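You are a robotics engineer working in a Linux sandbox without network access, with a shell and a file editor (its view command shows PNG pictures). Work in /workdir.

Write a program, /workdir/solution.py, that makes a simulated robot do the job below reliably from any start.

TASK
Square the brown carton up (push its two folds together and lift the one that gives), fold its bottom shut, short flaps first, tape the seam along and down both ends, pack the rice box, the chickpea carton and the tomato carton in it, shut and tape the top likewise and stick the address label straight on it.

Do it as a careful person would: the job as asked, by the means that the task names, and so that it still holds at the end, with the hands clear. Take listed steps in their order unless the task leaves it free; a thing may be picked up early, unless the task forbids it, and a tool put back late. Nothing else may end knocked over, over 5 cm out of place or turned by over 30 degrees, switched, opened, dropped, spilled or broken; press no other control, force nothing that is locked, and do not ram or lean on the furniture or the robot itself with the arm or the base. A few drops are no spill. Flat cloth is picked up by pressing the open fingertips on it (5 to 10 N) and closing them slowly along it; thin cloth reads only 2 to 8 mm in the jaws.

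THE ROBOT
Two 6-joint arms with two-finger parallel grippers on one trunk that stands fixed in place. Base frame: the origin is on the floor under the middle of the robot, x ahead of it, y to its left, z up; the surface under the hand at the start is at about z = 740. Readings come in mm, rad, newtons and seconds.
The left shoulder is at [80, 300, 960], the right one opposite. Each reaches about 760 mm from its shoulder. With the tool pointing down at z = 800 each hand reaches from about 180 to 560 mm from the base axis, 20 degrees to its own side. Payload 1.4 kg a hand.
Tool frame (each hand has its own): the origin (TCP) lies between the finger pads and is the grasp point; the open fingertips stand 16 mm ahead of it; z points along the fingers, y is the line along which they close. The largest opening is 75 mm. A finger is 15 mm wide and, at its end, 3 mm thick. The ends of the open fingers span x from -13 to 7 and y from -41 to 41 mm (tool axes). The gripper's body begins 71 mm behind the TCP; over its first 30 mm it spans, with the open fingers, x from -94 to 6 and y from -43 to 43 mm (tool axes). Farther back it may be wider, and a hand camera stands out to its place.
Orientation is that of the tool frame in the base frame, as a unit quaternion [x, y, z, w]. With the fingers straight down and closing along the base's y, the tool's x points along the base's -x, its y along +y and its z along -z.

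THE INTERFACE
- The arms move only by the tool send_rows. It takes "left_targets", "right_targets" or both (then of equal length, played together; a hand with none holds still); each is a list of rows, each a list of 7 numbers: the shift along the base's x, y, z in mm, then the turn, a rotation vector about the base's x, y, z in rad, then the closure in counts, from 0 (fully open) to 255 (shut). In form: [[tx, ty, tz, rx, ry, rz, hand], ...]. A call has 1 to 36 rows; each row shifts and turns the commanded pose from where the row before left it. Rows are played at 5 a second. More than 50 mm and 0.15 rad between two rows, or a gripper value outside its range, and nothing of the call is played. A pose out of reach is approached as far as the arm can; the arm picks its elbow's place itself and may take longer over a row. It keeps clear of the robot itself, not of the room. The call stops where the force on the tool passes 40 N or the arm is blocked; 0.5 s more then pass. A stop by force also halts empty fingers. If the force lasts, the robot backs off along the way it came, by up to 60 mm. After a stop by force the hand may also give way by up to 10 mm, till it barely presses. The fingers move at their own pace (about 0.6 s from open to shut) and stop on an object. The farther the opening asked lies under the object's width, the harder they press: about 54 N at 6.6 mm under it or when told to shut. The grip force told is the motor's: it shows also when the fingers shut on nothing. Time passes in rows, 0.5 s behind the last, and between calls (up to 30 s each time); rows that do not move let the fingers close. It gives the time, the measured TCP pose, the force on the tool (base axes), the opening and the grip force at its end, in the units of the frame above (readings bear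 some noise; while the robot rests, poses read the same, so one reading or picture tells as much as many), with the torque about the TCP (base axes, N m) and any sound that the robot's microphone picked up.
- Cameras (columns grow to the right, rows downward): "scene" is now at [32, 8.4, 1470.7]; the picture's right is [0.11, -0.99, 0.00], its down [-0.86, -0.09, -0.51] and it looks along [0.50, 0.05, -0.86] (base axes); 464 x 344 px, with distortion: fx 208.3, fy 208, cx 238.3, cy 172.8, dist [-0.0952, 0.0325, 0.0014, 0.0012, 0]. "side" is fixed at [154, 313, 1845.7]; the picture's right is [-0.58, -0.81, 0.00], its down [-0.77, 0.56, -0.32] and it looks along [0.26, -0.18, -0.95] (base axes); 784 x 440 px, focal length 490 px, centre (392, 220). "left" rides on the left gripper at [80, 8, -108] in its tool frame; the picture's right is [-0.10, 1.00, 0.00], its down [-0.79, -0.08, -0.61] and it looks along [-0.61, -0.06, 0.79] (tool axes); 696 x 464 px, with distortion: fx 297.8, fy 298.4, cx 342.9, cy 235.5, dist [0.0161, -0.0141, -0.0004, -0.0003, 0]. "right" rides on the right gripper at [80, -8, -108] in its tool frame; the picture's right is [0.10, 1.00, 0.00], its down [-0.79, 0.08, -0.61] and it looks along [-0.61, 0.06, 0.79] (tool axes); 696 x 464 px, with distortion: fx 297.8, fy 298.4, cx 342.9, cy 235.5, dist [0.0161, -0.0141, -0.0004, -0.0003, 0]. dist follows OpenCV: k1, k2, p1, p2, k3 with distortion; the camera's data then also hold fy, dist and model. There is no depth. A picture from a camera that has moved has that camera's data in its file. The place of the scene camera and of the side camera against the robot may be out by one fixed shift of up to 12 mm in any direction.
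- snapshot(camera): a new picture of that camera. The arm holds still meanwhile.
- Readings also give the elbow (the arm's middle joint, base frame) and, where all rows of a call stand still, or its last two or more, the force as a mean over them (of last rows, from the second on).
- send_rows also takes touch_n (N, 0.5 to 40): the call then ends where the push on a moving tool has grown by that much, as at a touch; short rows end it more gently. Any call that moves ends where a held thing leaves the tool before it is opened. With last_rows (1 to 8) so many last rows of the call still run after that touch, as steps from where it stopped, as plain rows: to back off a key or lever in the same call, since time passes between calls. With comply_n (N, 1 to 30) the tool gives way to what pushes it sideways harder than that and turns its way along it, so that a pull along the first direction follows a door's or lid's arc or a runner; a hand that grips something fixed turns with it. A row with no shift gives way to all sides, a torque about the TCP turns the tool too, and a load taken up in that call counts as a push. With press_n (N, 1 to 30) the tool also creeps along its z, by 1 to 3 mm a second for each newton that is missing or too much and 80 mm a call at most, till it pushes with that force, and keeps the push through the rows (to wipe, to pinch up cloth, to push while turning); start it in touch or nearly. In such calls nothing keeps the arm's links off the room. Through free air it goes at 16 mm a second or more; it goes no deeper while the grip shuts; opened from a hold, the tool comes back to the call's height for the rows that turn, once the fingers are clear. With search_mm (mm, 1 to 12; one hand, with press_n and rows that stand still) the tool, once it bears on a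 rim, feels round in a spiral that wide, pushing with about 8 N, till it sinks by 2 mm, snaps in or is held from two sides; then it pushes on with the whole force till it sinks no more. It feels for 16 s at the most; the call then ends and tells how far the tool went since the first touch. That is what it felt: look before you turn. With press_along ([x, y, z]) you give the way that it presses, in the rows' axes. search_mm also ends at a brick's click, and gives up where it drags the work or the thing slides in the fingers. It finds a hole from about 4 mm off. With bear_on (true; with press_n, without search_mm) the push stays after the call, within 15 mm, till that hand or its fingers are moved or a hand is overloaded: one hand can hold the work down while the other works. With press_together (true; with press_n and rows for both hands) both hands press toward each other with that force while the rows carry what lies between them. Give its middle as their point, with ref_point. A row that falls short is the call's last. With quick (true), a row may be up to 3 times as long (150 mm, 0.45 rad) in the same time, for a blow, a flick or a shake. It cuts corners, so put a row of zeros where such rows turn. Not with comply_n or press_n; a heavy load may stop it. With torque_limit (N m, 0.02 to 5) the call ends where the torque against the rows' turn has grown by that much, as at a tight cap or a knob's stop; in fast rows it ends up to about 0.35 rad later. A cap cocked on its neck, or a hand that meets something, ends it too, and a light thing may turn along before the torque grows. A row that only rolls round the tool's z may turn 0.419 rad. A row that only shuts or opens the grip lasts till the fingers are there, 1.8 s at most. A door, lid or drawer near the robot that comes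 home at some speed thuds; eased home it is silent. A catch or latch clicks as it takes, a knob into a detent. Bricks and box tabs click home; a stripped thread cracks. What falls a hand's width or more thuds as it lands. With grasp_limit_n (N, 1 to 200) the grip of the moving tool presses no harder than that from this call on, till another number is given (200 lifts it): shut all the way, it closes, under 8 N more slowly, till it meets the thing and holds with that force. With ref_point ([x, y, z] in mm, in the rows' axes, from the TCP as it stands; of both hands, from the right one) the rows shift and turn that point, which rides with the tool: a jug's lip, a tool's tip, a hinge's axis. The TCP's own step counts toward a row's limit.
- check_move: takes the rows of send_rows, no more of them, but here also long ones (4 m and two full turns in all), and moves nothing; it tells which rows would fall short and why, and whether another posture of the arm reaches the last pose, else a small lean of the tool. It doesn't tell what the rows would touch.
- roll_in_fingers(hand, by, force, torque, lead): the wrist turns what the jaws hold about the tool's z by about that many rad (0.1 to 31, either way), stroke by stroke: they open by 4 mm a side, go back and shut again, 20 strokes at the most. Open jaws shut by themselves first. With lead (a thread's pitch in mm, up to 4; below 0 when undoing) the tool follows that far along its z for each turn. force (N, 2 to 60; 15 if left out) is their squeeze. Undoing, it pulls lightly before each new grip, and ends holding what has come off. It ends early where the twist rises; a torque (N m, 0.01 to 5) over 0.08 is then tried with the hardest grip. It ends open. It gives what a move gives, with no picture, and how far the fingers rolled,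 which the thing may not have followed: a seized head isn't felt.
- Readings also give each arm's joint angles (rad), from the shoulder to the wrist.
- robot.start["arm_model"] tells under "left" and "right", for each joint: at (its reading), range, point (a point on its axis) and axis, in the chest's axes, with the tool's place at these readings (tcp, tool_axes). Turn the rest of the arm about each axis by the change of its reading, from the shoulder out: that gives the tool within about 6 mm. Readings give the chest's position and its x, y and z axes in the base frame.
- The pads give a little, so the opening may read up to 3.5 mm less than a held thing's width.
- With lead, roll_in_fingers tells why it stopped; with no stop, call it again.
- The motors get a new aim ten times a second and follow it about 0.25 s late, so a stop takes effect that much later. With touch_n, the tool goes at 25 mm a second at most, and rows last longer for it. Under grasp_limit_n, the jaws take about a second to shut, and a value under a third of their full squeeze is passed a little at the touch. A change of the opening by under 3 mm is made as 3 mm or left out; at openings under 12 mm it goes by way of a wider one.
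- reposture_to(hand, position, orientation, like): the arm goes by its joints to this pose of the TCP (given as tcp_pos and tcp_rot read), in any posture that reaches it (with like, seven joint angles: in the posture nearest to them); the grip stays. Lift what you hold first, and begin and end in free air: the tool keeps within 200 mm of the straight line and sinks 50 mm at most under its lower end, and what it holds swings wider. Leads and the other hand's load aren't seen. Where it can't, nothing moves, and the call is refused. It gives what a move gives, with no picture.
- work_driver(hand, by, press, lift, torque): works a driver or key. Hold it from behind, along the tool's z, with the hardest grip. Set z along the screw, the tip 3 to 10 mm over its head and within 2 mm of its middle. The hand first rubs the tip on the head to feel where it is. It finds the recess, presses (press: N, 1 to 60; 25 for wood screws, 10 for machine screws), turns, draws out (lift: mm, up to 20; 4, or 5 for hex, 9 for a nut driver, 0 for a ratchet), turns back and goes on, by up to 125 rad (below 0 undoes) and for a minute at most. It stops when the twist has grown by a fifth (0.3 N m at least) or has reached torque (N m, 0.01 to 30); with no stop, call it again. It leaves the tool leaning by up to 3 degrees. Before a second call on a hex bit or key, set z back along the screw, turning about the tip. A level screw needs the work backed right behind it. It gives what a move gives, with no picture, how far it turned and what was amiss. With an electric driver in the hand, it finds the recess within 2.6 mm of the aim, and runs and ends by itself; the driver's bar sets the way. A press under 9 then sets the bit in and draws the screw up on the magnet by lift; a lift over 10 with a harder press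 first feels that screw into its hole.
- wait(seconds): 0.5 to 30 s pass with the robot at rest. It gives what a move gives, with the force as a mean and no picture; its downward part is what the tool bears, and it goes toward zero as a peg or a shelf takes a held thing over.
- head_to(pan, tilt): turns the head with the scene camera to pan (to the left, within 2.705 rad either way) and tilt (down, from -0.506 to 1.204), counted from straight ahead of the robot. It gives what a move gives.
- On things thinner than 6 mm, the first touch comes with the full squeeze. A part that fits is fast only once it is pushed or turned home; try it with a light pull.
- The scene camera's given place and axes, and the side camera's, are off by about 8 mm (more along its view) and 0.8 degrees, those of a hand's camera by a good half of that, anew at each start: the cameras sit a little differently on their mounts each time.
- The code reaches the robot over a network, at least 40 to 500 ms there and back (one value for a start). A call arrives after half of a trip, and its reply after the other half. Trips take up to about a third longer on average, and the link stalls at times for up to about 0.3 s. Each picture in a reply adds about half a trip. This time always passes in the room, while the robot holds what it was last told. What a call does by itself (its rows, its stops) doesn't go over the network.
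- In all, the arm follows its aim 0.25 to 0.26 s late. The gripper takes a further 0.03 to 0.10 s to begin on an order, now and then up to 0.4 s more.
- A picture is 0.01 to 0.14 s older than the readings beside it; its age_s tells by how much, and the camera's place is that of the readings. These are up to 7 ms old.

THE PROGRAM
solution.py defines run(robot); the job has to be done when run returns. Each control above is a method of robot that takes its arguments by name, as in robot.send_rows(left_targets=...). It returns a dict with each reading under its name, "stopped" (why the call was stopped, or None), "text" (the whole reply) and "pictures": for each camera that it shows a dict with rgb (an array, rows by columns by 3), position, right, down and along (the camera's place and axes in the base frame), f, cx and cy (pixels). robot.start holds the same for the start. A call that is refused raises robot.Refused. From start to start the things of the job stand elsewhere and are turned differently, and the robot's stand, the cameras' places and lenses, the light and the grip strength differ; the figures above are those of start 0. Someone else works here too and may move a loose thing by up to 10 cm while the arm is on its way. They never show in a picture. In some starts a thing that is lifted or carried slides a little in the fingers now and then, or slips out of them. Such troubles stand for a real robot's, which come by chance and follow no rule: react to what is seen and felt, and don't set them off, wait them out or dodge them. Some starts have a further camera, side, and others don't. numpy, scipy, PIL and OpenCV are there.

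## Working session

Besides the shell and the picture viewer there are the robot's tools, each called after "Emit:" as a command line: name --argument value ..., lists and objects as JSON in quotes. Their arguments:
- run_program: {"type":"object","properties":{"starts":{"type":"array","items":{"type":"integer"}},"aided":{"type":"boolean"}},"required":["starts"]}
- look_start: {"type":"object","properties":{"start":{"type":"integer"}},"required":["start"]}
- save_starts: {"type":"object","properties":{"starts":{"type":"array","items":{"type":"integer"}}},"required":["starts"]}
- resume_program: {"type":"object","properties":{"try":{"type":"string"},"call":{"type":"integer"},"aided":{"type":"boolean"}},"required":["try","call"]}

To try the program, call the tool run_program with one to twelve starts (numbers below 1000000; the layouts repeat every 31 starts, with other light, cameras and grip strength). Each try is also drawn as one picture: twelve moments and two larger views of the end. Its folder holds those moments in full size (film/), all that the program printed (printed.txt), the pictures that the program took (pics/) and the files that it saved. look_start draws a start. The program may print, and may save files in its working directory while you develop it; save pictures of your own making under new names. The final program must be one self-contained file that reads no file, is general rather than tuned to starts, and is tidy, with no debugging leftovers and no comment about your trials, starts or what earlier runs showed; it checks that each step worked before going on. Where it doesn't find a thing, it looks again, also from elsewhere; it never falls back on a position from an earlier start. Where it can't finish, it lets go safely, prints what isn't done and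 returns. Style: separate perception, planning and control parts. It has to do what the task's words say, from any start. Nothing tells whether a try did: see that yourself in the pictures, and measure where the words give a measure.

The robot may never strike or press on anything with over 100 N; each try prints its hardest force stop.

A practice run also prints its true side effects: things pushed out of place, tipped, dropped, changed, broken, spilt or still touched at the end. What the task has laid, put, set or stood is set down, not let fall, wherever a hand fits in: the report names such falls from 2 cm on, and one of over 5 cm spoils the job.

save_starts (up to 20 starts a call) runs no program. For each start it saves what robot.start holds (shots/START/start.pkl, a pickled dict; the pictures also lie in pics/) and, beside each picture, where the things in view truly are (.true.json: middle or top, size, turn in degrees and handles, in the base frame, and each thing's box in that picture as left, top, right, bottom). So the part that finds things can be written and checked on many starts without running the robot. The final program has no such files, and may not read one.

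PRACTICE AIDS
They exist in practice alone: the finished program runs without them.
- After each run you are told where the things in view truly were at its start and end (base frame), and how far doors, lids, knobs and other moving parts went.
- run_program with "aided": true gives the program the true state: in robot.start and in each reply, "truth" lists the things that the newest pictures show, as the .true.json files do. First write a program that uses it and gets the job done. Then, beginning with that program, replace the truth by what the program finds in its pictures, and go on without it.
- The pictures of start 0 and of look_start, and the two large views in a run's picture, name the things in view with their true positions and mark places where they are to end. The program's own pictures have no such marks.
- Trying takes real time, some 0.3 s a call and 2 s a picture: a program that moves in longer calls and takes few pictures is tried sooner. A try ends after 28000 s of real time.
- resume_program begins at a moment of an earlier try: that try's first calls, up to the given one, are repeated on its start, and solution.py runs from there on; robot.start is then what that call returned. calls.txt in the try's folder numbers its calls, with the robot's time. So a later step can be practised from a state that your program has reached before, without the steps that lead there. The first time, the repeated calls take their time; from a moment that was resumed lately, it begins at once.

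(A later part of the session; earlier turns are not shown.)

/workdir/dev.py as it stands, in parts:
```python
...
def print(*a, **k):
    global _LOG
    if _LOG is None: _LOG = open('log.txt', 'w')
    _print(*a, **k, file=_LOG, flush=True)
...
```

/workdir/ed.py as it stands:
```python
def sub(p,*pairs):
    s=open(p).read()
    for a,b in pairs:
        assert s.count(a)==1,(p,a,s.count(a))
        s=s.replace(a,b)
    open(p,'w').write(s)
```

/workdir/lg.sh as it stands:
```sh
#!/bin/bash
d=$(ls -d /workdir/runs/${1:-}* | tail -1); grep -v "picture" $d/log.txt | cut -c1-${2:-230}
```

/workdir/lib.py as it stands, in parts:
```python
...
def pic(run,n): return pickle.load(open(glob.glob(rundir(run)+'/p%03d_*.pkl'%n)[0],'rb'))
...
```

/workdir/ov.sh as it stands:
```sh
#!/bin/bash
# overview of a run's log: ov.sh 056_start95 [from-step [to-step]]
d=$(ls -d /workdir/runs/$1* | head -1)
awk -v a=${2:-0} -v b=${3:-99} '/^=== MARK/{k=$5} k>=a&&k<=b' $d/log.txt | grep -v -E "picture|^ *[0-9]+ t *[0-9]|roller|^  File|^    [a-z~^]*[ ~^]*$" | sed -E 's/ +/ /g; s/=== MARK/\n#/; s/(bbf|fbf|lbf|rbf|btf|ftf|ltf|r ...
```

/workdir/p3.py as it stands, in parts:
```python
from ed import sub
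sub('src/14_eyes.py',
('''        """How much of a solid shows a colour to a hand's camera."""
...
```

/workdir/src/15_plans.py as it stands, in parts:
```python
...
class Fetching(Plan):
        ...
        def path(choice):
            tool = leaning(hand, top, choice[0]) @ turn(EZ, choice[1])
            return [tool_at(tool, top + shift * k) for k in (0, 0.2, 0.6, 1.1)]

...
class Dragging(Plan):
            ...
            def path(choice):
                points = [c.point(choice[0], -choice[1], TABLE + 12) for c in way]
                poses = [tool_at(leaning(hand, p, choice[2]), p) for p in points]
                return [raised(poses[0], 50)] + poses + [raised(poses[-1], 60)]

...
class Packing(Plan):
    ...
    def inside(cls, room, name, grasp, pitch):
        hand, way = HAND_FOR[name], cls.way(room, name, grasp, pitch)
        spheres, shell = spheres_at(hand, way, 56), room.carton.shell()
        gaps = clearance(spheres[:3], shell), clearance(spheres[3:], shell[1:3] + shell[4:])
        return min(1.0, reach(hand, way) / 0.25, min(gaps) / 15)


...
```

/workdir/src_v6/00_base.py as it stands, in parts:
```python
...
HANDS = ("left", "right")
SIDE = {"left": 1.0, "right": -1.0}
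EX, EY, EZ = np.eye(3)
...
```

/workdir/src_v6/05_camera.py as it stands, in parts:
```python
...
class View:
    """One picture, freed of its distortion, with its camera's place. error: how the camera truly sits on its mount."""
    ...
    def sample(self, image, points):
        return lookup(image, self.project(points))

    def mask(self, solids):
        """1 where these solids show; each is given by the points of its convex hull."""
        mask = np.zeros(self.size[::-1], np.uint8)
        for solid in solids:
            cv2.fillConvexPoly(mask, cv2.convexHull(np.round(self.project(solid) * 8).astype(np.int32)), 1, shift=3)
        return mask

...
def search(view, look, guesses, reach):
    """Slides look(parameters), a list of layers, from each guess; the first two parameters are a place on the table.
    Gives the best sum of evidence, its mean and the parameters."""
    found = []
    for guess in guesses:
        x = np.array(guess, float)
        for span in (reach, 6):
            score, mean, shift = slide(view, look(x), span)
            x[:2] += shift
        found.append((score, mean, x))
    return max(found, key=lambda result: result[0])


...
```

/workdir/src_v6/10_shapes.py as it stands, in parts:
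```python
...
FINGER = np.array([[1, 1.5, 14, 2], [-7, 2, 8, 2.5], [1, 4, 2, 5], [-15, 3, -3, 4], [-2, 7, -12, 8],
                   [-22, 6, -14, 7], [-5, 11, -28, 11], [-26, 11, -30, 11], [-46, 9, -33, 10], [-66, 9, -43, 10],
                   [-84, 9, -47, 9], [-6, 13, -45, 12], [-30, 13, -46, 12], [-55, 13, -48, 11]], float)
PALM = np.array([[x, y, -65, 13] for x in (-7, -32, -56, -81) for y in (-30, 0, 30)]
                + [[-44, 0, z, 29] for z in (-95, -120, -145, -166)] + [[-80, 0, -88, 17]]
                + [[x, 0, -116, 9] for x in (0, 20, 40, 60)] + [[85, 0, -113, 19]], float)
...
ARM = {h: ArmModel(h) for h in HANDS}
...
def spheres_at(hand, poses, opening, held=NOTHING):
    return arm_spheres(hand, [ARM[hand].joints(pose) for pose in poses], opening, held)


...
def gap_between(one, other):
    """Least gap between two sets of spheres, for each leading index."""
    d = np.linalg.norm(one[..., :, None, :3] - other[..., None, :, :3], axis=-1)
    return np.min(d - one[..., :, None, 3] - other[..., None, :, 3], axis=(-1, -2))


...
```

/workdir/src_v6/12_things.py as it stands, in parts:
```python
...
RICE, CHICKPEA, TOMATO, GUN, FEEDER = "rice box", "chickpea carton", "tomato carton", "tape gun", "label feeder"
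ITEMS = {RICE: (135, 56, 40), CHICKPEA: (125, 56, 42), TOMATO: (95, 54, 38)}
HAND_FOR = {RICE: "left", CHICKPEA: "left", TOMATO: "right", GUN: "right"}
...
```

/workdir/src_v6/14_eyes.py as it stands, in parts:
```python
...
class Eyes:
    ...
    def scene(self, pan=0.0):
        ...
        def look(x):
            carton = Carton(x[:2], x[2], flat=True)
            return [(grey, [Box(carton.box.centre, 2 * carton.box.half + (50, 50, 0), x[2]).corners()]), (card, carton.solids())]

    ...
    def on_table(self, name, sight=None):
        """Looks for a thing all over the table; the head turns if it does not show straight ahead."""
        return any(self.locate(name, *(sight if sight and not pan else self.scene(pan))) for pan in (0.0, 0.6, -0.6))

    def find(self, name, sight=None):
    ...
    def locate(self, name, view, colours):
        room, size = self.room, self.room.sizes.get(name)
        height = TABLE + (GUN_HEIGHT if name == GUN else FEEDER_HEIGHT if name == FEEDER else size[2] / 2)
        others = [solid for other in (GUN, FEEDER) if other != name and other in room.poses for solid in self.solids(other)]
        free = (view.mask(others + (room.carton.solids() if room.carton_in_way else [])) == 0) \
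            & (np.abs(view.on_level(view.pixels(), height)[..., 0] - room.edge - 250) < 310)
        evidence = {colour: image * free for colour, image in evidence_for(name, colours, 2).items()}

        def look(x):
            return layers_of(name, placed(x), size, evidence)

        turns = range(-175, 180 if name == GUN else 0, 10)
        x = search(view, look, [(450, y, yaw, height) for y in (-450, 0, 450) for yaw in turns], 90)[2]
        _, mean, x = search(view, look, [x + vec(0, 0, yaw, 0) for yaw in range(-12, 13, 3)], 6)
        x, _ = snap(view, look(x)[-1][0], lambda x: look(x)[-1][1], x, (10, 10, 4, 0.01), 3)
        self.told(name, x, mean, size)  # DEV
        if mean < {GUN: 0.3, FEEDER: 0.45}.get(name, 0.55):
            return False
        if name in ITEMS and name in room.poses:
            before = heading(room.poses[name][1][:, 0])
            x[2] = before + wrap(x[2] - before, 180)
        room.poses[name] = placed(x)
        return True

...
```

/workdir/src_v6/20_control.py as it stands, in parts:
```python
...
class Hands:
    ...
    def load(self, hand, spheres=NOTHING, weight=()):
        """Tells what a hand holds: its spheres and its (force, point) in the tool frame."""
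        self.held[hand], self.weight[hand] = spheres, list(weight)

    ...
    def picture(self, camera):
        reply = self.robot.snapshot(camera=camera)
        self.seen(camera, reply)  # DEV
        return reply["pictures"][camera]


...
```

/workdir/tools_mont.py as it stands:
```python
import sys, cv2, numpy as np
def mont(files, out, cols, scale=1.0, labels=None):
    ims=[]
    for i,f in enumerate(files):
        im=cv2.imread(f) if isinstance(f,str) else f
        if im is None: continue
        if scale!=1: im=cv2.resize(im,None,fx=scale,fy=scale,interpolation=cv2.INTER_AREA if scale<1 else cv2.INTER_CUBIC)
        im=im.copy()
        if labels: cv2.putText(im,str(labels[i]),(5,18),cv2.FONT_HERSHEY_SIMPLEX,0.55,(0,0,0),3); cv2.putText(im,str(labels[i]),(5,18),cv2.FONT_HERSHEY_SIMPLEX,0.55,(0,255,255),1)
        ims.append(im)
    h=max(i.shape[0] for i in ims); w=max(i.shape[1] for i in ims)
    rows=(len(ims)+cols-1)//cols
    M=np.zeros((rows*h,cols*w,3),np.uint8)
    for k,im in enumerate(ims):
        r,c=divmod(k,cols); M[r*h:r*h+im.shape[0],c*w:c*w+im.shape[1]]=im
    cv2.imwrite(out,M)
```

```bash
cd /workdir && for r in 075_start157 075_start160; do ls -l --time-style=full-iso runs/$r/state*.pkl | awk '{print $7, $9}' | sed -n '1p;5p;$p' | cut -c1-8,19-; done; ./lg.sh 075_start157 | sed -E 's/ e\[0. 0. 0.\] r\[0 0 0\]//g; s/ o(0.0|2[12].[0-9])//g; s/ (bbf|fbf|lbf|rbf|bw|lw|rw)=-?[0-9]+//g' | awk '/MARK 382/{g=1} g&&/plan Taping/{f=1} f' | cut -c1-150 | head -90
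```

```text
00:07:00 runs/075_start157/state000.pkl
00:11:04 runs/075_start157/state082.pkl
00:27:31 runs/075_start157/state382.pkl
00:07:01 runs/075_start160/state000.pkl
00:10:54 runs/075_start160/state082.pkl
00:11:44 runs/075_start160/state096.pkl
    plan Taping 0.7
405 t838.2 | r [585 -398 1010] e[-3.  -1.2 -21.2] r[1 4 0] F[0 1 -4] 
406 t839.7 | r [586 -398 968] e[-4.1  0.5 -19.6] r[1 4 0] F[-1 0 -4] 
407 t842.3 | r [583 -396 917] F[0 0 2] TOUCH2r
     roller [-202.8   94.   -92.5] off [0.  0.  1.7]
     ROLLER seen [-195.3   94.   -92.5] 1.06 true [-192.3   93.3  -91.1] carton off [-3.6 -3.3] 0.2
409 t845.4 | r [494 -383 1043] e[0.1 -0.4 -14. ] r[-1 3 0] F[1 -1 -5] 
410 t850.7 | l [459 -44 934] e[-0.8 -0.6 0.3] r[0 0 0] F[-1 0 0] o74.9 
411 t853.9 | l [448 -31 842] e[10.3 -16.7 22.8] r[-6 -3 -1] F[-3 3 19] o74.5 
412 t855.2 | l [441 -21 830] e[14.7 -24.9 29.8] r[-8 -4 -2] F[-4 4 24] o74.5 
413 t856.3 | l [441 -21 833] e[15.6 -24.4 28.2] r[-8 -4 -2] F[-4 2 22] o74.5 
414 t857.6 | r [492 -360 1033] e[-4.8  0.1 -21.2] r[1 5 1] F[0 -1 -4] 
     roller [-156.7   -3.1   -0.2] off [-7.5  0.   1.7]
     ROLLER seen [-158.2   -6.1   -0.2] 0.96 true [-155.8   -5.9   -1. ] carton off [-3.5 -2.7] 0.2
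416 t859.9 | r [495 -358 973] e[-4.2  0.6 -19.4] r[1 4 1] F[0 -1 -3] 
     roller [-156.4   -1.5  -59.1] off [-6.   3.   1.7]
417 t861.7 | r [493 -330 974] e[-4.9 -3.6 -20. ] r[0 4 0] F[-1 -1 -4] 
     roller [-135.8   -1.3  -60.6] off [-6.   3.   1.7]
418 t863.4 | r [488 -312 967] e[0.9 -22.2 -14.4] r[-8 2 -5] F[-1 -8 -3] heard: rip
     roller [-131.    -3.4  -59.1] off [-6.   3.   1.7]
419 t866.7 | r [488 -308 1016] e[1.6 -24.4 -16.1] r[-8 2 -5] F[0 -8 -7] heard: snap, rip, rip
     roller [-134.4   -1.1  -12.3] off [-1.5  3.   1.7]
420 t868.6 | r [492 -328 1032] e[-2.9 -5.1 -20.8] r[-1 4 -1] F[1 -1 -5] 
     roller [-137.9   -0.6   -2.8] off [-1.5  3.   1.7]
421 t871.4 | r [490 -298 1058] e[-3.2 -1.4 -22.4] r[0 5 0] F[1 0 -4] 
     roller [-102.9   -0.3   22.7] off [-1.5  3.   1.7]
422 t872.9 | r [490 -298 1044] e[-2.6 -0.4 -14.1] r[1 3 0] F[1 0 -2] 
     roller [-101.     5.1   17.4] off [-1.5  3.   1.7]
423 t875.2 | r [484 -307 1004] e[3.5 2.9 19.7] r[5 -4 0] F[0 0 5] heard: rip
     roller [-107.    -1.1   11. ] off [-1.5  3.   1.7]
     ROLLER seen [-99.5   0.4  12. ] 1.0 true [-98.3   0.8  12.7] carton off [-3.5 -2.7] -0.0
425 t879.4 | r [472 -192 1019] e[6.2 1. 28. ] r[4 -6 -1] F[0 -1 7] heard: rip, rip, rip
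     roller [-43.5   4.4  14.7] off [-9.   1.5  0.7]
   peek [-3.5 -2.7] -0.0 tilt 90 btf=90 ftf=90 ltf=96 rtf=90
427 t881.7 | l [459 -45 916] e[0.3 1.5 -1.6] r[0 0 0] F[2 -1 1] o74.9 
428 t886.8 | l [230 520 990] e[1. -0.8 -0.1] r[1 0 0] F[1 0 1] o74.9 
429 t890.8 | r [463 -12 978] e[-0.8 -1.5 8.8] r[-5 -1 1] F[1 1 6] 
     roller [-35.6   1.9  10.9] off [-9.   1.5  0.7]
430 t892.0 | r [463 -12 978] e[-0.8 -1.1 8.3] r[-6 -1 1] F[0 0 7] 
     roller [-35.7   1.8  10.9] off [-9.   1.5  0.7]
     ROLLER seen [-46.2  -1.2  12. ] 1.04 true [-46.2  -1.8  11.4] carton off [-3.5 -2.8] -0.1
432 t894.6 | r [461 54 978] e[-1.2 -8.2 2.2] r[-8 0 -1] F[0 -2 7] heard: rip
     roller [ 7.9 -6.7 11.2] off [ 1.5  4.5 -0.5]
433 t895.7 | r [461 54 978] e[-1.2 -8.2 2.3] r[-8 0 -1] F[0 -2 6] 
     roller [ 7.6 -6.4 11.6] off [ 1.5  4.5 -0.5]
     ROLLER seen [ 6.1 -7.9 12. ] 1.24 true [ 5.  -8.5 11.9] carton off [-3.5 -2.8] -0.1
435 t898.6 | r [457 126 946] e[-2.2 -7.7 2.2] r[-10  1 -1] F[-1 -2 4] heard: rip
     roller [56.7 -6.8 11.3] off [ 3.   6.  -0.9]
436 t899.8 | r [457 126 946] e[-2.2 -7.7 2.2] r[-10  1 -1] F[0 -2 4] 
     roller [56.7 -6.8 11.3] off [ 3.   6.  -0.9]
     ROLLER seen [67.2  5.2 12. ] 0.49 true [57.4 -6.2 10.2] carton off [-3.5 -2.8] -0.1
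438 t902.6 | r [452 188 910] e[-1.2 -6.9 1.6] r[-12  1 -1] F[0 -2 6] heard: rip, rip
     roller [103.8  -5.7  11.6] off [ 3.   6.  -1.5]
439 t903.7 | r [452 188 910] e[-1.2 -6.9 1.7] r[-12  1 -1] F[0 -1 6] 
     roller [103.8  -5.7  11.7] off [ 3.   6.  -1.5]
     ROLLER seen [106.8  -5.7  12. ] 1.09 true [105.   -4.3  12. ] carton off [-3.5 -2.6] 0.0
441 t911.9 | l [517 -133 892] e[-1.5 0.1 1.7] r[0 0 0] F[0 1 0] 
442 t915.5 | l [474 -92 799] e[39.2 -38.3 54.1] r[-9 -12 -2] F[-2 2 24] 
443 t916.4 | r [451 193 909] e[-1.3 -6.2 1.7] r[-12  1 -1] F[-1 -3 5] 
     roller [112.7  -6.   11.1] off [-0.   6.  -1.9]
444 t918.3 | r [449 220 925] e[-1.5 -2.3 -9.3] r[1 1 0] F[-2 -5 -3] 
     roller [143.6  -2.8  14.6] off [-0.   6.  -1.9]
445 t919.9 | r [450 214 908] e[-2. -0.9 -8.9] r[2 1 0] F[0 0 -3] 
     roller [147.5  -3.1 -22.3] off [-0.   6.  -1.9]
446 t921.0 | r [450 214 908] e[-1.  -1. -10.7] r[2 1 0] F[-2 -4 -4] 
     roller [147.   -0.9 -23.4] off [-0.   6.  -1.9]
447 t922.3 | l [472 -77 794] e[42. -51.2 57.6] r[-11 -13 -4] F[-4 -1 22] | r [451 200 908] e[-1.5  2. -10.7] r[2 1 1] F[2 5 -6] heard: rip
448 t923.8 | r [452 183 903] e[-0.6 16.4 -7.4] r[7 0 5] F[-1 6 -4] 
     roller [132.4   0.1 -22.4] off [-0.   6.  -1.9]
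   peek [-3.5 -2.8] -0.2 tilt 90 btf=90 ftf=90 ltf=96 rtf=90
450 t926.3 | r [453 163 893] e[-1.2 22.6 -7.2] r[9 0 6] F[0 8 -4] heard: rip, snap, rip
     roller [135.5   2.2 -60.2] off [-3.1  6.  -1.9]
451 t927.4 | r [453 186 900] F[0 7 -6] right OUT: row 1 (row 1: the arm would meet the other arm; short by 6.0 mm and 0.0 rad) ; heard: rip, snap, rip
!!! Failure('the tape has parted')
452 t929.7 | l [509 -117 902] e[-0.4 0.7 -0.6] r[1 0 0] F[-3 2 -1] 
453 t931.2 | r [433 177 944] e[0.2 -18.2 -1.6] r[-6 0 -5] F[1 2 -5] 
!!! 2598, in exp
    steps(Job(robot), tries=1 if DRY else 3)
    ~~~~~^^^^^^^^^^^^^^^^^^^^^^^^^^^^^^^^^^^
  File "solution.py", line 2591, in steps
    mark(J, k, name); J.persist(step, tries)
                      ~~~~~~~~~^^^^^^^^^^^^^
  File "solution.py", line 1756, in persist
    self.let_go()
    ~~~~~~~~~~~^^
  File "solution.py", line 1769, in let_go
    self.put(hand, self.holding[hand][2])
    ~~~~~~~~^^^^^^^^^^^^^^^^^^^^^^^^^^^^^
  File "solution.py", line 1843, in put
    H.move(hand, raised(tool, 65))
```

```bash
cd /workdir && ./ov.sh 075_start160 1 5 1800; ./ov.sh 075_start157 6 6 2500
```

```text
|# 6 step 1 make room t 6| Workplace 0.57| workplace [472. -25. 90.]| Moving 1.0| saw chic [ 436 182 -161] [0.87, 0.97] ERR [ 7.4 -5.5 2.5] 1| saw chic [ 434 182 -161] [0.83, 0.96] ERR [ 5.3 -6.1 1.7] 1| rests 5.79999727732195| saw chic [321 298 -90] [0.73] ERR [ 3.8 2.5 -0. ] 1| Moving 1.0| saw tape [ 504 -393 9] [0.61, 0.92] ERR [-0.2 -2.8 -6.7] -3| saw tape [ 507 -394 8] [0.57, 0.9] ERR [ 3.3 -3.6 -6.8] -3| rests 0.3000044609042334| saw tape [ 354 -721 81] [0.88] ERR [ 36.6 -18.5 -0. ] 63
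# 34 step 2 square the carton t 58| C=0 tip 0 [446.3 -10.2] 96.9 (7761 0.92 0.99) ERR [ 4.5 -1.4] 0.6 miss 5 | Dragging 0.97| moved=False tip 0 [446.1 -9.4] 96.8 (6545 0.92 1.01) (6545 0.92 1.01) ERR [ 4.4 -0.8] 0.5 miss 5 lw=2 rw=2| level {'left': np.float64(-1.9262709122156139), 'right': np.float64(0.8737290877843407)}| C=0 tip 0 [465.6 -17.9] 89.3 (6874 0.93 1.00) ERR [ 4.7 -0.9] 0.5 miss 5 lw=2 rw=2| Squaring 1.0| moved=False tip 0 [465.9 -18.4] 89.2 (7653 0.92 0.99) (7653 0.92 0.99) ERR [ 5.1 -1.4] 0.4 miss 5 lw=2 rw=2| drift {'left': array([ 0.3, 22. , 7.8]), 'right': array([ 0.7, 29.6, 5.4])} 7.886291501015307 span 408.4143942073328| span 402.6 of 410.0| span 399.2 of 409.6| span 389.7 of 405.6| span 374.3 of 380.9| span 286.5 of 296.1| faces 0 1.14 0.01 -0.0| C=0 tip 0 [468.9 12.7] 84.7 skew 11 (7531 0.85 0.91) (4667 0.69 0.09) (5208 0.73 0.09) (5981 0.87 0.13) ERR [ 4.8 18.6] -1.3 miss 24 lw=73 rw=73
# 68 step 3 stand it bottom up t 123| Standing 0.43| moved=False tip 0 [469.1 13.1] 84.5 skew 12 (7527 0.85 0.88) (7527 0.85 0.88) ERR [ 5.1 23.7] -2.7 miss 28 lw=73 rw=73| spans [245 243 243 244 244 244 245 245]| faces 90 0.67 -0.0 -0.0| faces 0 0.61 0.0 0.0| C=0 tip 90 [440. 2.3] 87.4 skew -1 (8005 0.86 0.99) (7237 0.86 0.53) ERR [5. 2.1] -0.1 miss 1 lw=90 rw=90
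# 82 step 4 fold the short bottom flaps t 149| Creasing 1.0| moved=False tip 90 [440.3 2.1] 87.2 skew 0 (7972 0.85 0.96) (7972 0.85 0.96) ERR [5.3 2. ] -0.3 miss 1 lw=90 rw=90| peek [13.8 -0.3] -5.2 tilt 90 lbf=172 lw=85 rbf=149 rw=85| peek [ 0.9 10.8] -11.3 tilt 90 lbf=154 lw=84 rbf=171 rw=84| C=0 tip 90 [452.1 9.2] 71.9 (7741 0.91 0.87) (7734 0.91 0.85) ERR [3.9 0.1] -1.2 miss 3 lbf=104 lw=87 rbf=104 rw=87
# 96 step 5 fold the long bottom flaps t 182| Carrying 1.0| moved=False tip 90 [452.4 8.2] 72.4 (7506 0.87 0.90) (7506 0.87 0.90) ERR [ 4.4 -0.5] -0.7 miss 2 lbf=104 lw=87 rbf=104 rw=87| spans [240 238 236 235 234 234]| C=0 tip 90 [ 467.2 -106.3] 94.7 (7141 0.88 0.95) ERR [7.1 0.7] -0.5 miss 2 lbf=100 lw=87 rbf=100 rw=87| Bending 1.0| moved=False tip 90 [ 467.2 -105.4] 94.0 (7182 0.88 0.96) (7182 0.88 0.96) ERR [7.2 1.6] -1.0 miss 2 lbf=100 lw=87 rbf=100| peek [-0.4 10.2] -1.4 tilt 90 lbf=94 lw=87 rbf=94 rw=87| peek [-2.1 23.4] -0.6 tilt 90 btf=7 fbf=75 lbf=93 lw=88 rbf=93 rw=88| C=0 tip 90 [ 499.5 -102.6] 94.1 (40.0, 0.0) (6723 0.86 1.01) (6608 0.84 0.84) ERR [6. 0.5] -0.6 miss 1 rbf=93 rw=87| Folding 0.99| moved=False tip 90 [ 499. -100.5] 94.9 (40.0, 0.0) (4332 0.85 0.94) (4332 0.85 0.94) ERR [6.7 3.5] 0.1 miss 2 fbf=37 lbf=93 lw=87 rbf=93 rw=87| peek [-0.8 5.4] -1.4 tilt 90 btf=4 fbf=90 lbf=93 lw=87 rbf=93 rw=87| C=0 tip 90 [513. -99.7] 90.6 (50.0, 0.0) (6631 0.87 0.91) ERR [6.5 1.6] -1.2 miss 0 rw=87| Bending 0.51| moved=False tip 90 [512.4 -99.2] 90.8 (50.0, 0.0) (6689 0.87 0.92) (6689 0.87 0.92) ERR [7.1 3.7] -0.8 miss 2 fbf=50 lbf=93 lw=87 rbf=93| peek [0.6 8. ] -1.3 tilt 91 fbf=50 lbf=93 lw=87 rbf=93 rw=87| peek [1.1 3.3] -1.4 tilt 90 bbf=77 fbf=50 lbf=93 lw=87 rbf=93 rw=87| C=0 tip 90 [526.1 -97.2] 88.7 (50.0, 40.0) (5554 0.87 0.97) (4889 0.66 0.82) ERR [7.6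 1.9] -0.6 miss 1 rw=87| Folding -0.0|!!! Failure('no way found for folding')| Folding -0.0|!!! Failure('no way found for folding')| Folding -0.0|!!! Failure('no way found for folding')|!!! un| try: exp(robot)| steps(Job(robot), tries=1 if DRY else 3)| mark(J, k, name); J.persist(step, tries)| return step()| = self.approach(lambda: Folding(room, away))| = planner().checked()| raise Failure("no way found for

|# 152 step 6 tape the bottom t 322| Carrying 1.0| moved=False tip 90 [485.2 -99.9] 96.5 (50.0, 50.0) (4434 0.77 0.85) (4434 0.77 0.85) ERR [4.9 3.6] -0.6 miss 2 bbf=50 fbf=50 lbf=94 lw=87 rbf=97 rw=87| spans [243 241 240 240]| C=0 tip 90 [ 456.6 -106.5] 96.5 (50.0, 50.0) (4603 0.76 0.82) ERR [4.2 2.5] -0.2 miss 2 bbf=50 fbf=50 lbf=94 lw=87 rbf=97 rw=87| saw tape [ 340 -550 16] [0.78] ERR [ 3.4 7.6 -0. ] 1| C=0 tip 90 [ 456.3 -105.6] 96.8 (50.0, 50.0) (4525 0.74 0.82) ERR [3.8 1.7] -0.3 miss 1 fbf=50 rbf=97 rw=87| Taking 0.8| saw tape [ 335 -565 15] [0.69, 0.87] ERR [-2.3 -7.1 3.2] 1| saw tape [ 333 -565 15] [0.55, 0.8] ERR [-3.6 -6.7 2.3] 1| Taping 0.87| ROLLER seen [-226.7 93.8 -175.8] 0.39 true [-193.7 96. -175.6] carton off [-2.9 -4.1] -0.2| ROLLER seen [-153.1 -2.9 0. ] 1.11 true [-150.3 -4.1 -1.5] carton off [-2.8 0.7] -0.2| ROLLER seen [-100. 2. 12.] 0.94 true [-99.1 -2.3 12.6] carton off [-3. 0.7] -0.3| peek [-3. 0.7] -0.3 tilt 90 bbf=90 btf=3 fbf=90 lbf=94 lw=87 rbf=97| ROLLER seen [-42.7 3.9 12. ] 1.18 true [-42.7 7. 11.3] carton off [-2.8 -5.3] -0.1| ROLLER seen [ 9.5 -5.6 12. ] 1.19 true [ 8.6 -4.2 12.4] carton off [-2.8 -5.3] -0.1| ROLLER seen [60.6 -4.2 12. ] 1.27 true [58.5 -1. 12.3] carton off [-2.8 -5.3] -0.1| ROLLER seen [110.3 -3.7 12. ] 1.16 true [109. -1.2 12.5] carton off [-2.8 -5.4] -0.2| peek [-2.8 3.8] -0.1 tilt 90 bbf=90 btf=5 fbf=90 ftf=-3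 lbf=94 lw=87 rbf=97| peek [-3.4 3.7] 0.3 tilt 90 bbf=90 btf=6 fbf=90 ftf=-3 lbf=94 lw=87 rbf=97| cut: snap| rests 3.5000030547654433| saw tape [ 354 -537 16] [0.77] ERR [ 3.2 7.6 -0. ] 1| faces 90 1.32 0.35 0.0| C=0 tip 90 [ 464.7 -110.5] 98.6 (4870 0.83 0.82) (4743 0.78 0.74) ERR [ 2.6 -0.8] 0.1 miss 1 fbf=90 rbf=97| taped 1.0|
```

```bash
cd /workdir
sed -n 1,138p src/10_shapes.py | grep -v "^$" | sed -n 28,125p; python3 - <<'E'
from lib import *
L={n:(o,a) for n,o,a,c in pickle.load(open('runs/075_start157/reads.pkl','rb'))}
for n in (442,447,448,450,451):
    o,a=L[n]
    sl=spheres_at('left',[a['left']],0)[0]; sr=spheres_at('right',[a['right']],22)[0]
    g=gap_between(sl,sr); print(n,round(g.min()),np.unravel_index(g.argmin(),g.shape),len(sl))
L={n:(o,a) for n,o,a,c in pickle.load(open('runs/073_start148/reads.pkl','rb'))}
for n in (222,224,225,226):
    o,a=L[n]
    sl=spheres_at('left',[a['left']],0)[0]; sr=spheres_at('right',[a['right']],22)[0]
    g=gap_between(sl,sr); print(n,round(g.min()),np.unravel_index(g.argmin(),g.shape))
p=pic('075_start160',33); v=View(p['pic'],1.0); cv2.imwrite('v/a.png',cv2.resize(v.rgb[:,:,::-1],None,fx=1.5,fy=1.5))
E
```

```text
def raised(pose, height):
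    return pose[0] + EZ * height, pose[1]
def tool_at(R, point, local=TIP):
    """The tool pose that puts a point of the tool frame at a point of the base frame."""
    return np.asarray(point, float) - R @ np.asarray(local, float), R
def heading(direction):
    return np.degrees(np.arctan2(direction[1], direction[0]))
# Spheres (x, y, z, radius) in the tool frame; a finger's y counts outward from its pad.
FINGER = np.array([[1, 1.5, 14, 2], [-7, 2, 8, 2.5], [1, 4, 2, 5], [-15, 3, -3, 4], [-2, 7, -12, 8],
                   [-22, 6, -14, 7], [-5, 11, -28, 11], [-26, 11, -30, 11], [-46, 9, -33, 10], [-66, 9, -43, 10],
                   [-84, 9, -47, 9], [-6, 13, -45, 12], [-30, 13, -46, 12], [-55, 13, -48, 11]], float)
PALM = np.array([[x, y, -65, 13] for x in (-7, -32, -56, -81) for y in (-30, 0, 30)]
                + [[-44, 0, z, 29] for z in (-95, -120, -145, -166)] + [[-80, 0, -88, 17]]
                + [[x, 0, -116, 9] for x in (0, 20, 40, 60)] + [[85, 0, -113, 19]], float)
NOTHING = np.zeros((0, 4))
ARM = {h: ArmModel(h) for h in HANDS}
def arm_spheres(hand, q, opening, held=NOTHING):
    """Spheres that fill a hand, what it holds, its wrist and forearm, at joint angles (any leading shape)."""
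    p, R, elbow, j4, wrist = ARM[hand].links(q)
    outer = FINGER + vec(0, opening / 2, 0, 0)
    local = np.vstack([outer, outer * vec(1, -1, 1, 1), PALM, held])
    across = np.cross(EZ, wrist - ARM[hand].base)
    back = np.cross((wrist - j4) / 74, across / np.linalg.norm(across, axis=-1, keepdims=True))
    links = [wrist + 45 * back, wrist + 68 * back, (wrist + j4) / 2 + 35 * back] + \
            [j4 + (elbow - j4) * k for k in np.linspace(0, 1, 6)]
    centres = np.concatenate([p[..., None, :] + local[:, :3] @ np.swapaxes(R, -1, -2), np.stack(links, -2)], -2)
    radii = np.concatenate([local[:, 3], [33, 33, 30, 42, 42, 42, 42, 45, 48]])
    return np.concatenate([centres, np.broadcast_to(radii[:, None], centres.shape[:-1] + (1,))], -1)
def spheres_at(hand, poses, opening, held=NOTHING):
    return arm_spheres(hand, [ARM[hand].joints(pose) for pose in poses], opening, held)
def reach(hand, poses):
    """The least joint margin over these poses."""
    return min(ARM[hand].margin(*pose[:2]) for pose in poses)
def clearance(spheres, boxes):
    return min([np.min(b.distance(spheres[..., :3]) - spheres[..., 3]) for b in boxes] + [1e3])
def gap_between(one, other):
    """Least gap between two sets of spheres, for each leading index."""
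    d = np.linalg.norm(one[..., :, None, :3] - other[..., None, :, :3], axis=-1)
    return np.min(d - one[..., :, None, 3] - other[..., None, :, 3], axis=(-1, -2))
def route(hand, start, end, opening, held, boxes, other, room=40.0):
    """Joint angles from start to end that keep clear of the boxes and of the other arm's spheres."""
    def gaps(q):
        s = arm_spheres(hand, q, opening, held)
        return np.stack([np.min(b.distance(s[..., :3]) - s[..., 3], -1) for b in boxes] + [gap_between(s, other)], -1)
    def line(a, b):
        return np.linspace(a, b, int(np.abs(b - a).max() / 0.07) + 2)
    limits, ends = ARM[hand].RANGE, np.array([start, end])
    at_ends = gaps(ends) - 2
    def free(q):
        away = np.abs(q[:, None] - ends).max(-1)[..., None] * 60
        return np.all(gaps(q) >= np.minimum(room, np.min(at_ends + away, 1)), -1)
    if free(line(start, end)).all():
        return line(start, end)[1:]
    rng = np.random.default_rng(0)
    around = start + (end - start) * rng.choice([0, 0.5, 1], (420, 1))
    nodes = around + rng.normal(size=(420, 6)) * vec(0.6, 0.6, 0.6, 1, 0.7, 0.7) * rng.uniform(0.1, 1, (420, 1))
    nodes = np.clip(nodes, limits[:, 0] + 0.12, limits[:, 1] - 0.12)
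    nodes = np.vstack([ends, nodes[free(nodes)]])
    cost = np.linalg.norm((nodes[:, None] - nodes) * vec(1, 1, 1, 0.6, 0.5, 0.3), axis=-1) ** 1.2 + 0.15
    passed = set()
    for _ in range(600):
        before, path = dijkstra(cost, indices=1, return_predecessors=True)[1], [0]
        if before[0] < 0:
            break
        while path[-1] != 1:
            path.append(before[path[-1]])
        for edge in zip(path, path[1:]):
            if edge not in passed and not free(line(nodes[edge[0]], nodes[edge[1]])).all():
                cost[edge] = cost[edge[::-1]] = 0
                break
            passed.add(edge)
        else:
            return np.vstack([line(nodes[i], nodes[j])[1:] for i, j in zip(path, path[1:])])
    return route(hand, start, end, opening, held, boxes, other, room - 15) if room > 20 else None
442 50 () 59
447 56 () 59
448 57 () 59
450 52 () 59
451 48 () 59
222 72 ()
224 64 ()
225 66 ()
226 83 ()Traceback (most recent call last):
  File "<stdin>", line 12, in <module>
  File "/workdir/lib.py", line 12, in pic
    def pic(run,n): return pickle.load(open(glob.glob(rundir(run)+'/p%03d_*.pkl'%n)[0],'rb'))
                                            ~~~~~~~~~~~~~~~~~~~~~~~~~~~~~~~~~~~~~~~^^^
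IndexError: list index out of range
```

View /workdir/v/a.png

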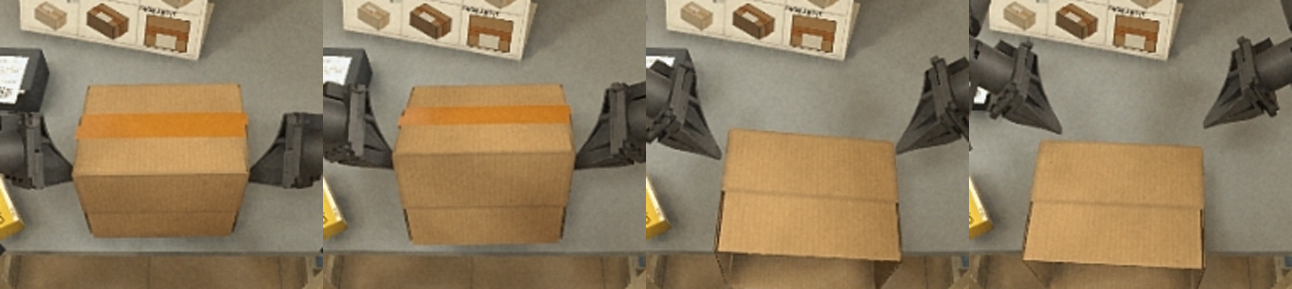

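```bash
cd /workdir && python3 - <<'E'
from lib import *
import re
for run in sorted(os.listdir('runs')):
    if int(run[:3])<50 or not os.path.exists('runs/%s/reads.pkl'%run): continue
    ns=[int(l[:3]) for l in open('runs/%s/log.txt'%run) if 'meet the other' in l]
    if not ns: continue
    L={n:(o,a,c) for n,o,a,c in pickle.load(open('runs/%s/reads.pkl'%run,'rb'))}
    for n in ns[:2]:
        o,a,c=L[n]; out=[]
        meas={h:(np.array(o[h+'_tcp_pos']),Rot.from_quat(o[h+'_tcp_rot']).as_matrix()) for h in HANDS}
        for P in (meas,a):
            sl=spheres_at('left',[P['left']],o['left_opening'])[0]; sr=spheres_at('right',[P['right']],o['right_opening'])[0]
            d=np.linalg.norm(sl[:,None,:3]-sr[None,:,:3],axis=-1)-sl[:,None,3]-sr[None,:,3]
            out.append((round(d.min()),tuple(int(x) for x in np.unravel_index(d.argmin(),d.shape))))
        print(run,n,out)
print(len(FINGER)*2,len(PALM))
n=max(int(f[-13:-10]) for f in glob.glob('runs/075_start160/p0[23]*_scene.pkl') if int(f[-13:-10])<=34)
p=pic('075_start160',n); v=View(p['pic'],1.0); cv2.imwrite('v/a.png',cv2.resize(v.rgb[:,:,::-1],None,fx=1.5,fy=1.5))
E
```

```text
056_start100 146 [(90, (58, 51)), (90, (58, 51))]
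056_start100 147 [(90, (58, 51)), (90, (58, 51))]
056_start111 151 [(76, (58, 51)), (74, (58, 51))]
056_start111 152 [(76, (58, 51)), (74, (58, 51))]
056_start98 135 [(83, (58, 51)), (84, (58, 51))]
056_start98 136 [(83, (58, 51)), (84, (58, 51))]
060_start126 153 [(58, (58, 51)), (61, (58, 51))]
060_start126 154 [(61, (58, 51)), (63, (58, 51))]
060_start144 162 [(-6, (58, 51)), (-6, (58, 51))]
075_start157 451 [(55, (56, 56)), (48, (56, 55))]
28 22[ WARN:0@0.315] global loadsave.cpp:1063 imwrite_ Unsupported depth image for selected encoder is fallbacked to CV_8U.
```

View /workdir/v/a.png

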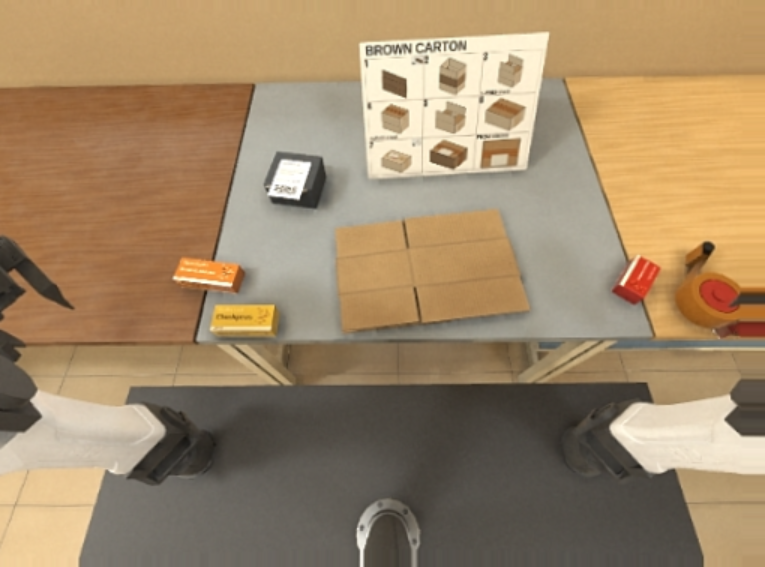

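```bash
cd /workdir && python3 - <<'E'
from ed import sub
sub('src/10_shapes.py',
('''def reach(hand, poses):''','''def whole_arm(hand, spheres):
    """The spheres of a hand and its forearm with those of the upper arm."""
    return np.vstack([spheres, np.linspace(spheres[-1], np.append(ARM[hand].base, 45), 6)[1:]])


def reach(hand, poses):'''))
sub('src/14_eyes.py',
('''        found = []
        for hand in HANDS:
            spheres, base = self.hands.spheres(hand), np.append(ARM[hand].base, 45)
            found += [spheres, np.linspace(spheres[-1], base, 6)[1:], base + np.outer((-40, 70), (0, 0, 1, 0))]
        return np.vstack(found)
''','''        feet = [np.append(ARM[hand].base + EZ * height, 45) for hand in HANDS for height in (-40, 70)]
        return np.vstack([whole_arm(hand, self.hands.spheres(hand)) for hand in HANDS] + feet)
'''),
('''        return any(self.locate(name, *(sight if sight and not pan else self.scene(pan))) for pan in (0.0, 0.6, -0.6))
''','''        aside = 0.6 * SIDE[HAND_FOR.get(name, "left")]
        return any(self.locate(name, *(sight if sight and not pan else self.scene(pan))) for pan in (0.0, aside, -aside))
'''),
('''        if mean < {GUN: 0.3, FEEDER: 0.45}.get(name, 0.55):
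            return False
''','''        outline = np.vstack([solid for _, solids in look(x)[-2 + (name in ITEMS):] for solid in solids])
        if mean < {GUN: 0.3, FEEDER: 0.45}.get(name, 0.55) or not view.shows(outline):
            return False
'''))
sub('src/05_camera.py',
('''    def mask(self, solids):''','''    def shows(self, points):
        """Whether all these points lie well within the picture."""
        within = cv2.erode(self.inside.astype(np.float32), np.ones((7, 7)), borderValue=0)
        return self.sample(within, points[None]).min() > 0.5

    def mask(self, solids):'''))
E
python3 - <<'E'
from lib import *
for run,n in (('056_start100',146),('056_start111',151),('056_start98',135),('060_start126',153),('075_start157',451),('075_start157',450),('073_start148',225)):
    o,a={k:(o,a) for k,o,a,c in pickle.load(open('runs/%s/reads.pkl'%run,'rb'))}[n]
    S=[whole_arm(h,spheres_at(h,[a[h]],o[h+'_opening'])[0]) for h in HANDS]
    print(run,n,round(gap_between(*S)))
E
```

```text
056_start100 146 -1
056_start111 151 6
056_start98 135 10
060_start126 153 1
075_start157 451 48
075_start157 450 52
073_start148 225 22
```

```bash
cd /workdir && wc -l src/*.py && cat mk.sh && cat e.py && ls runs | tail -8
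```

```text
   133 src/00_base.py
   179 src/05_camera.py
   143 src/10_shapes.py
   171 src/12_things.py
   307 src/14_eyes.py
   625 src/15_plans.py
   166 src/20_control.py
   706 src/30_job.py
    16 src/40_run.py
  2446 total
#!/bin/bash
cd /workdir; cat src/*.py dev.py e.py > solution.py; python3 -m py_compile solution.py
def exp(robot):
    steps(Job(robot), tries=1 if DRY else 3)
069_start148
070_start133
071_start148
072_start148
073_start148
074_start148
075_start157
075_start160
```

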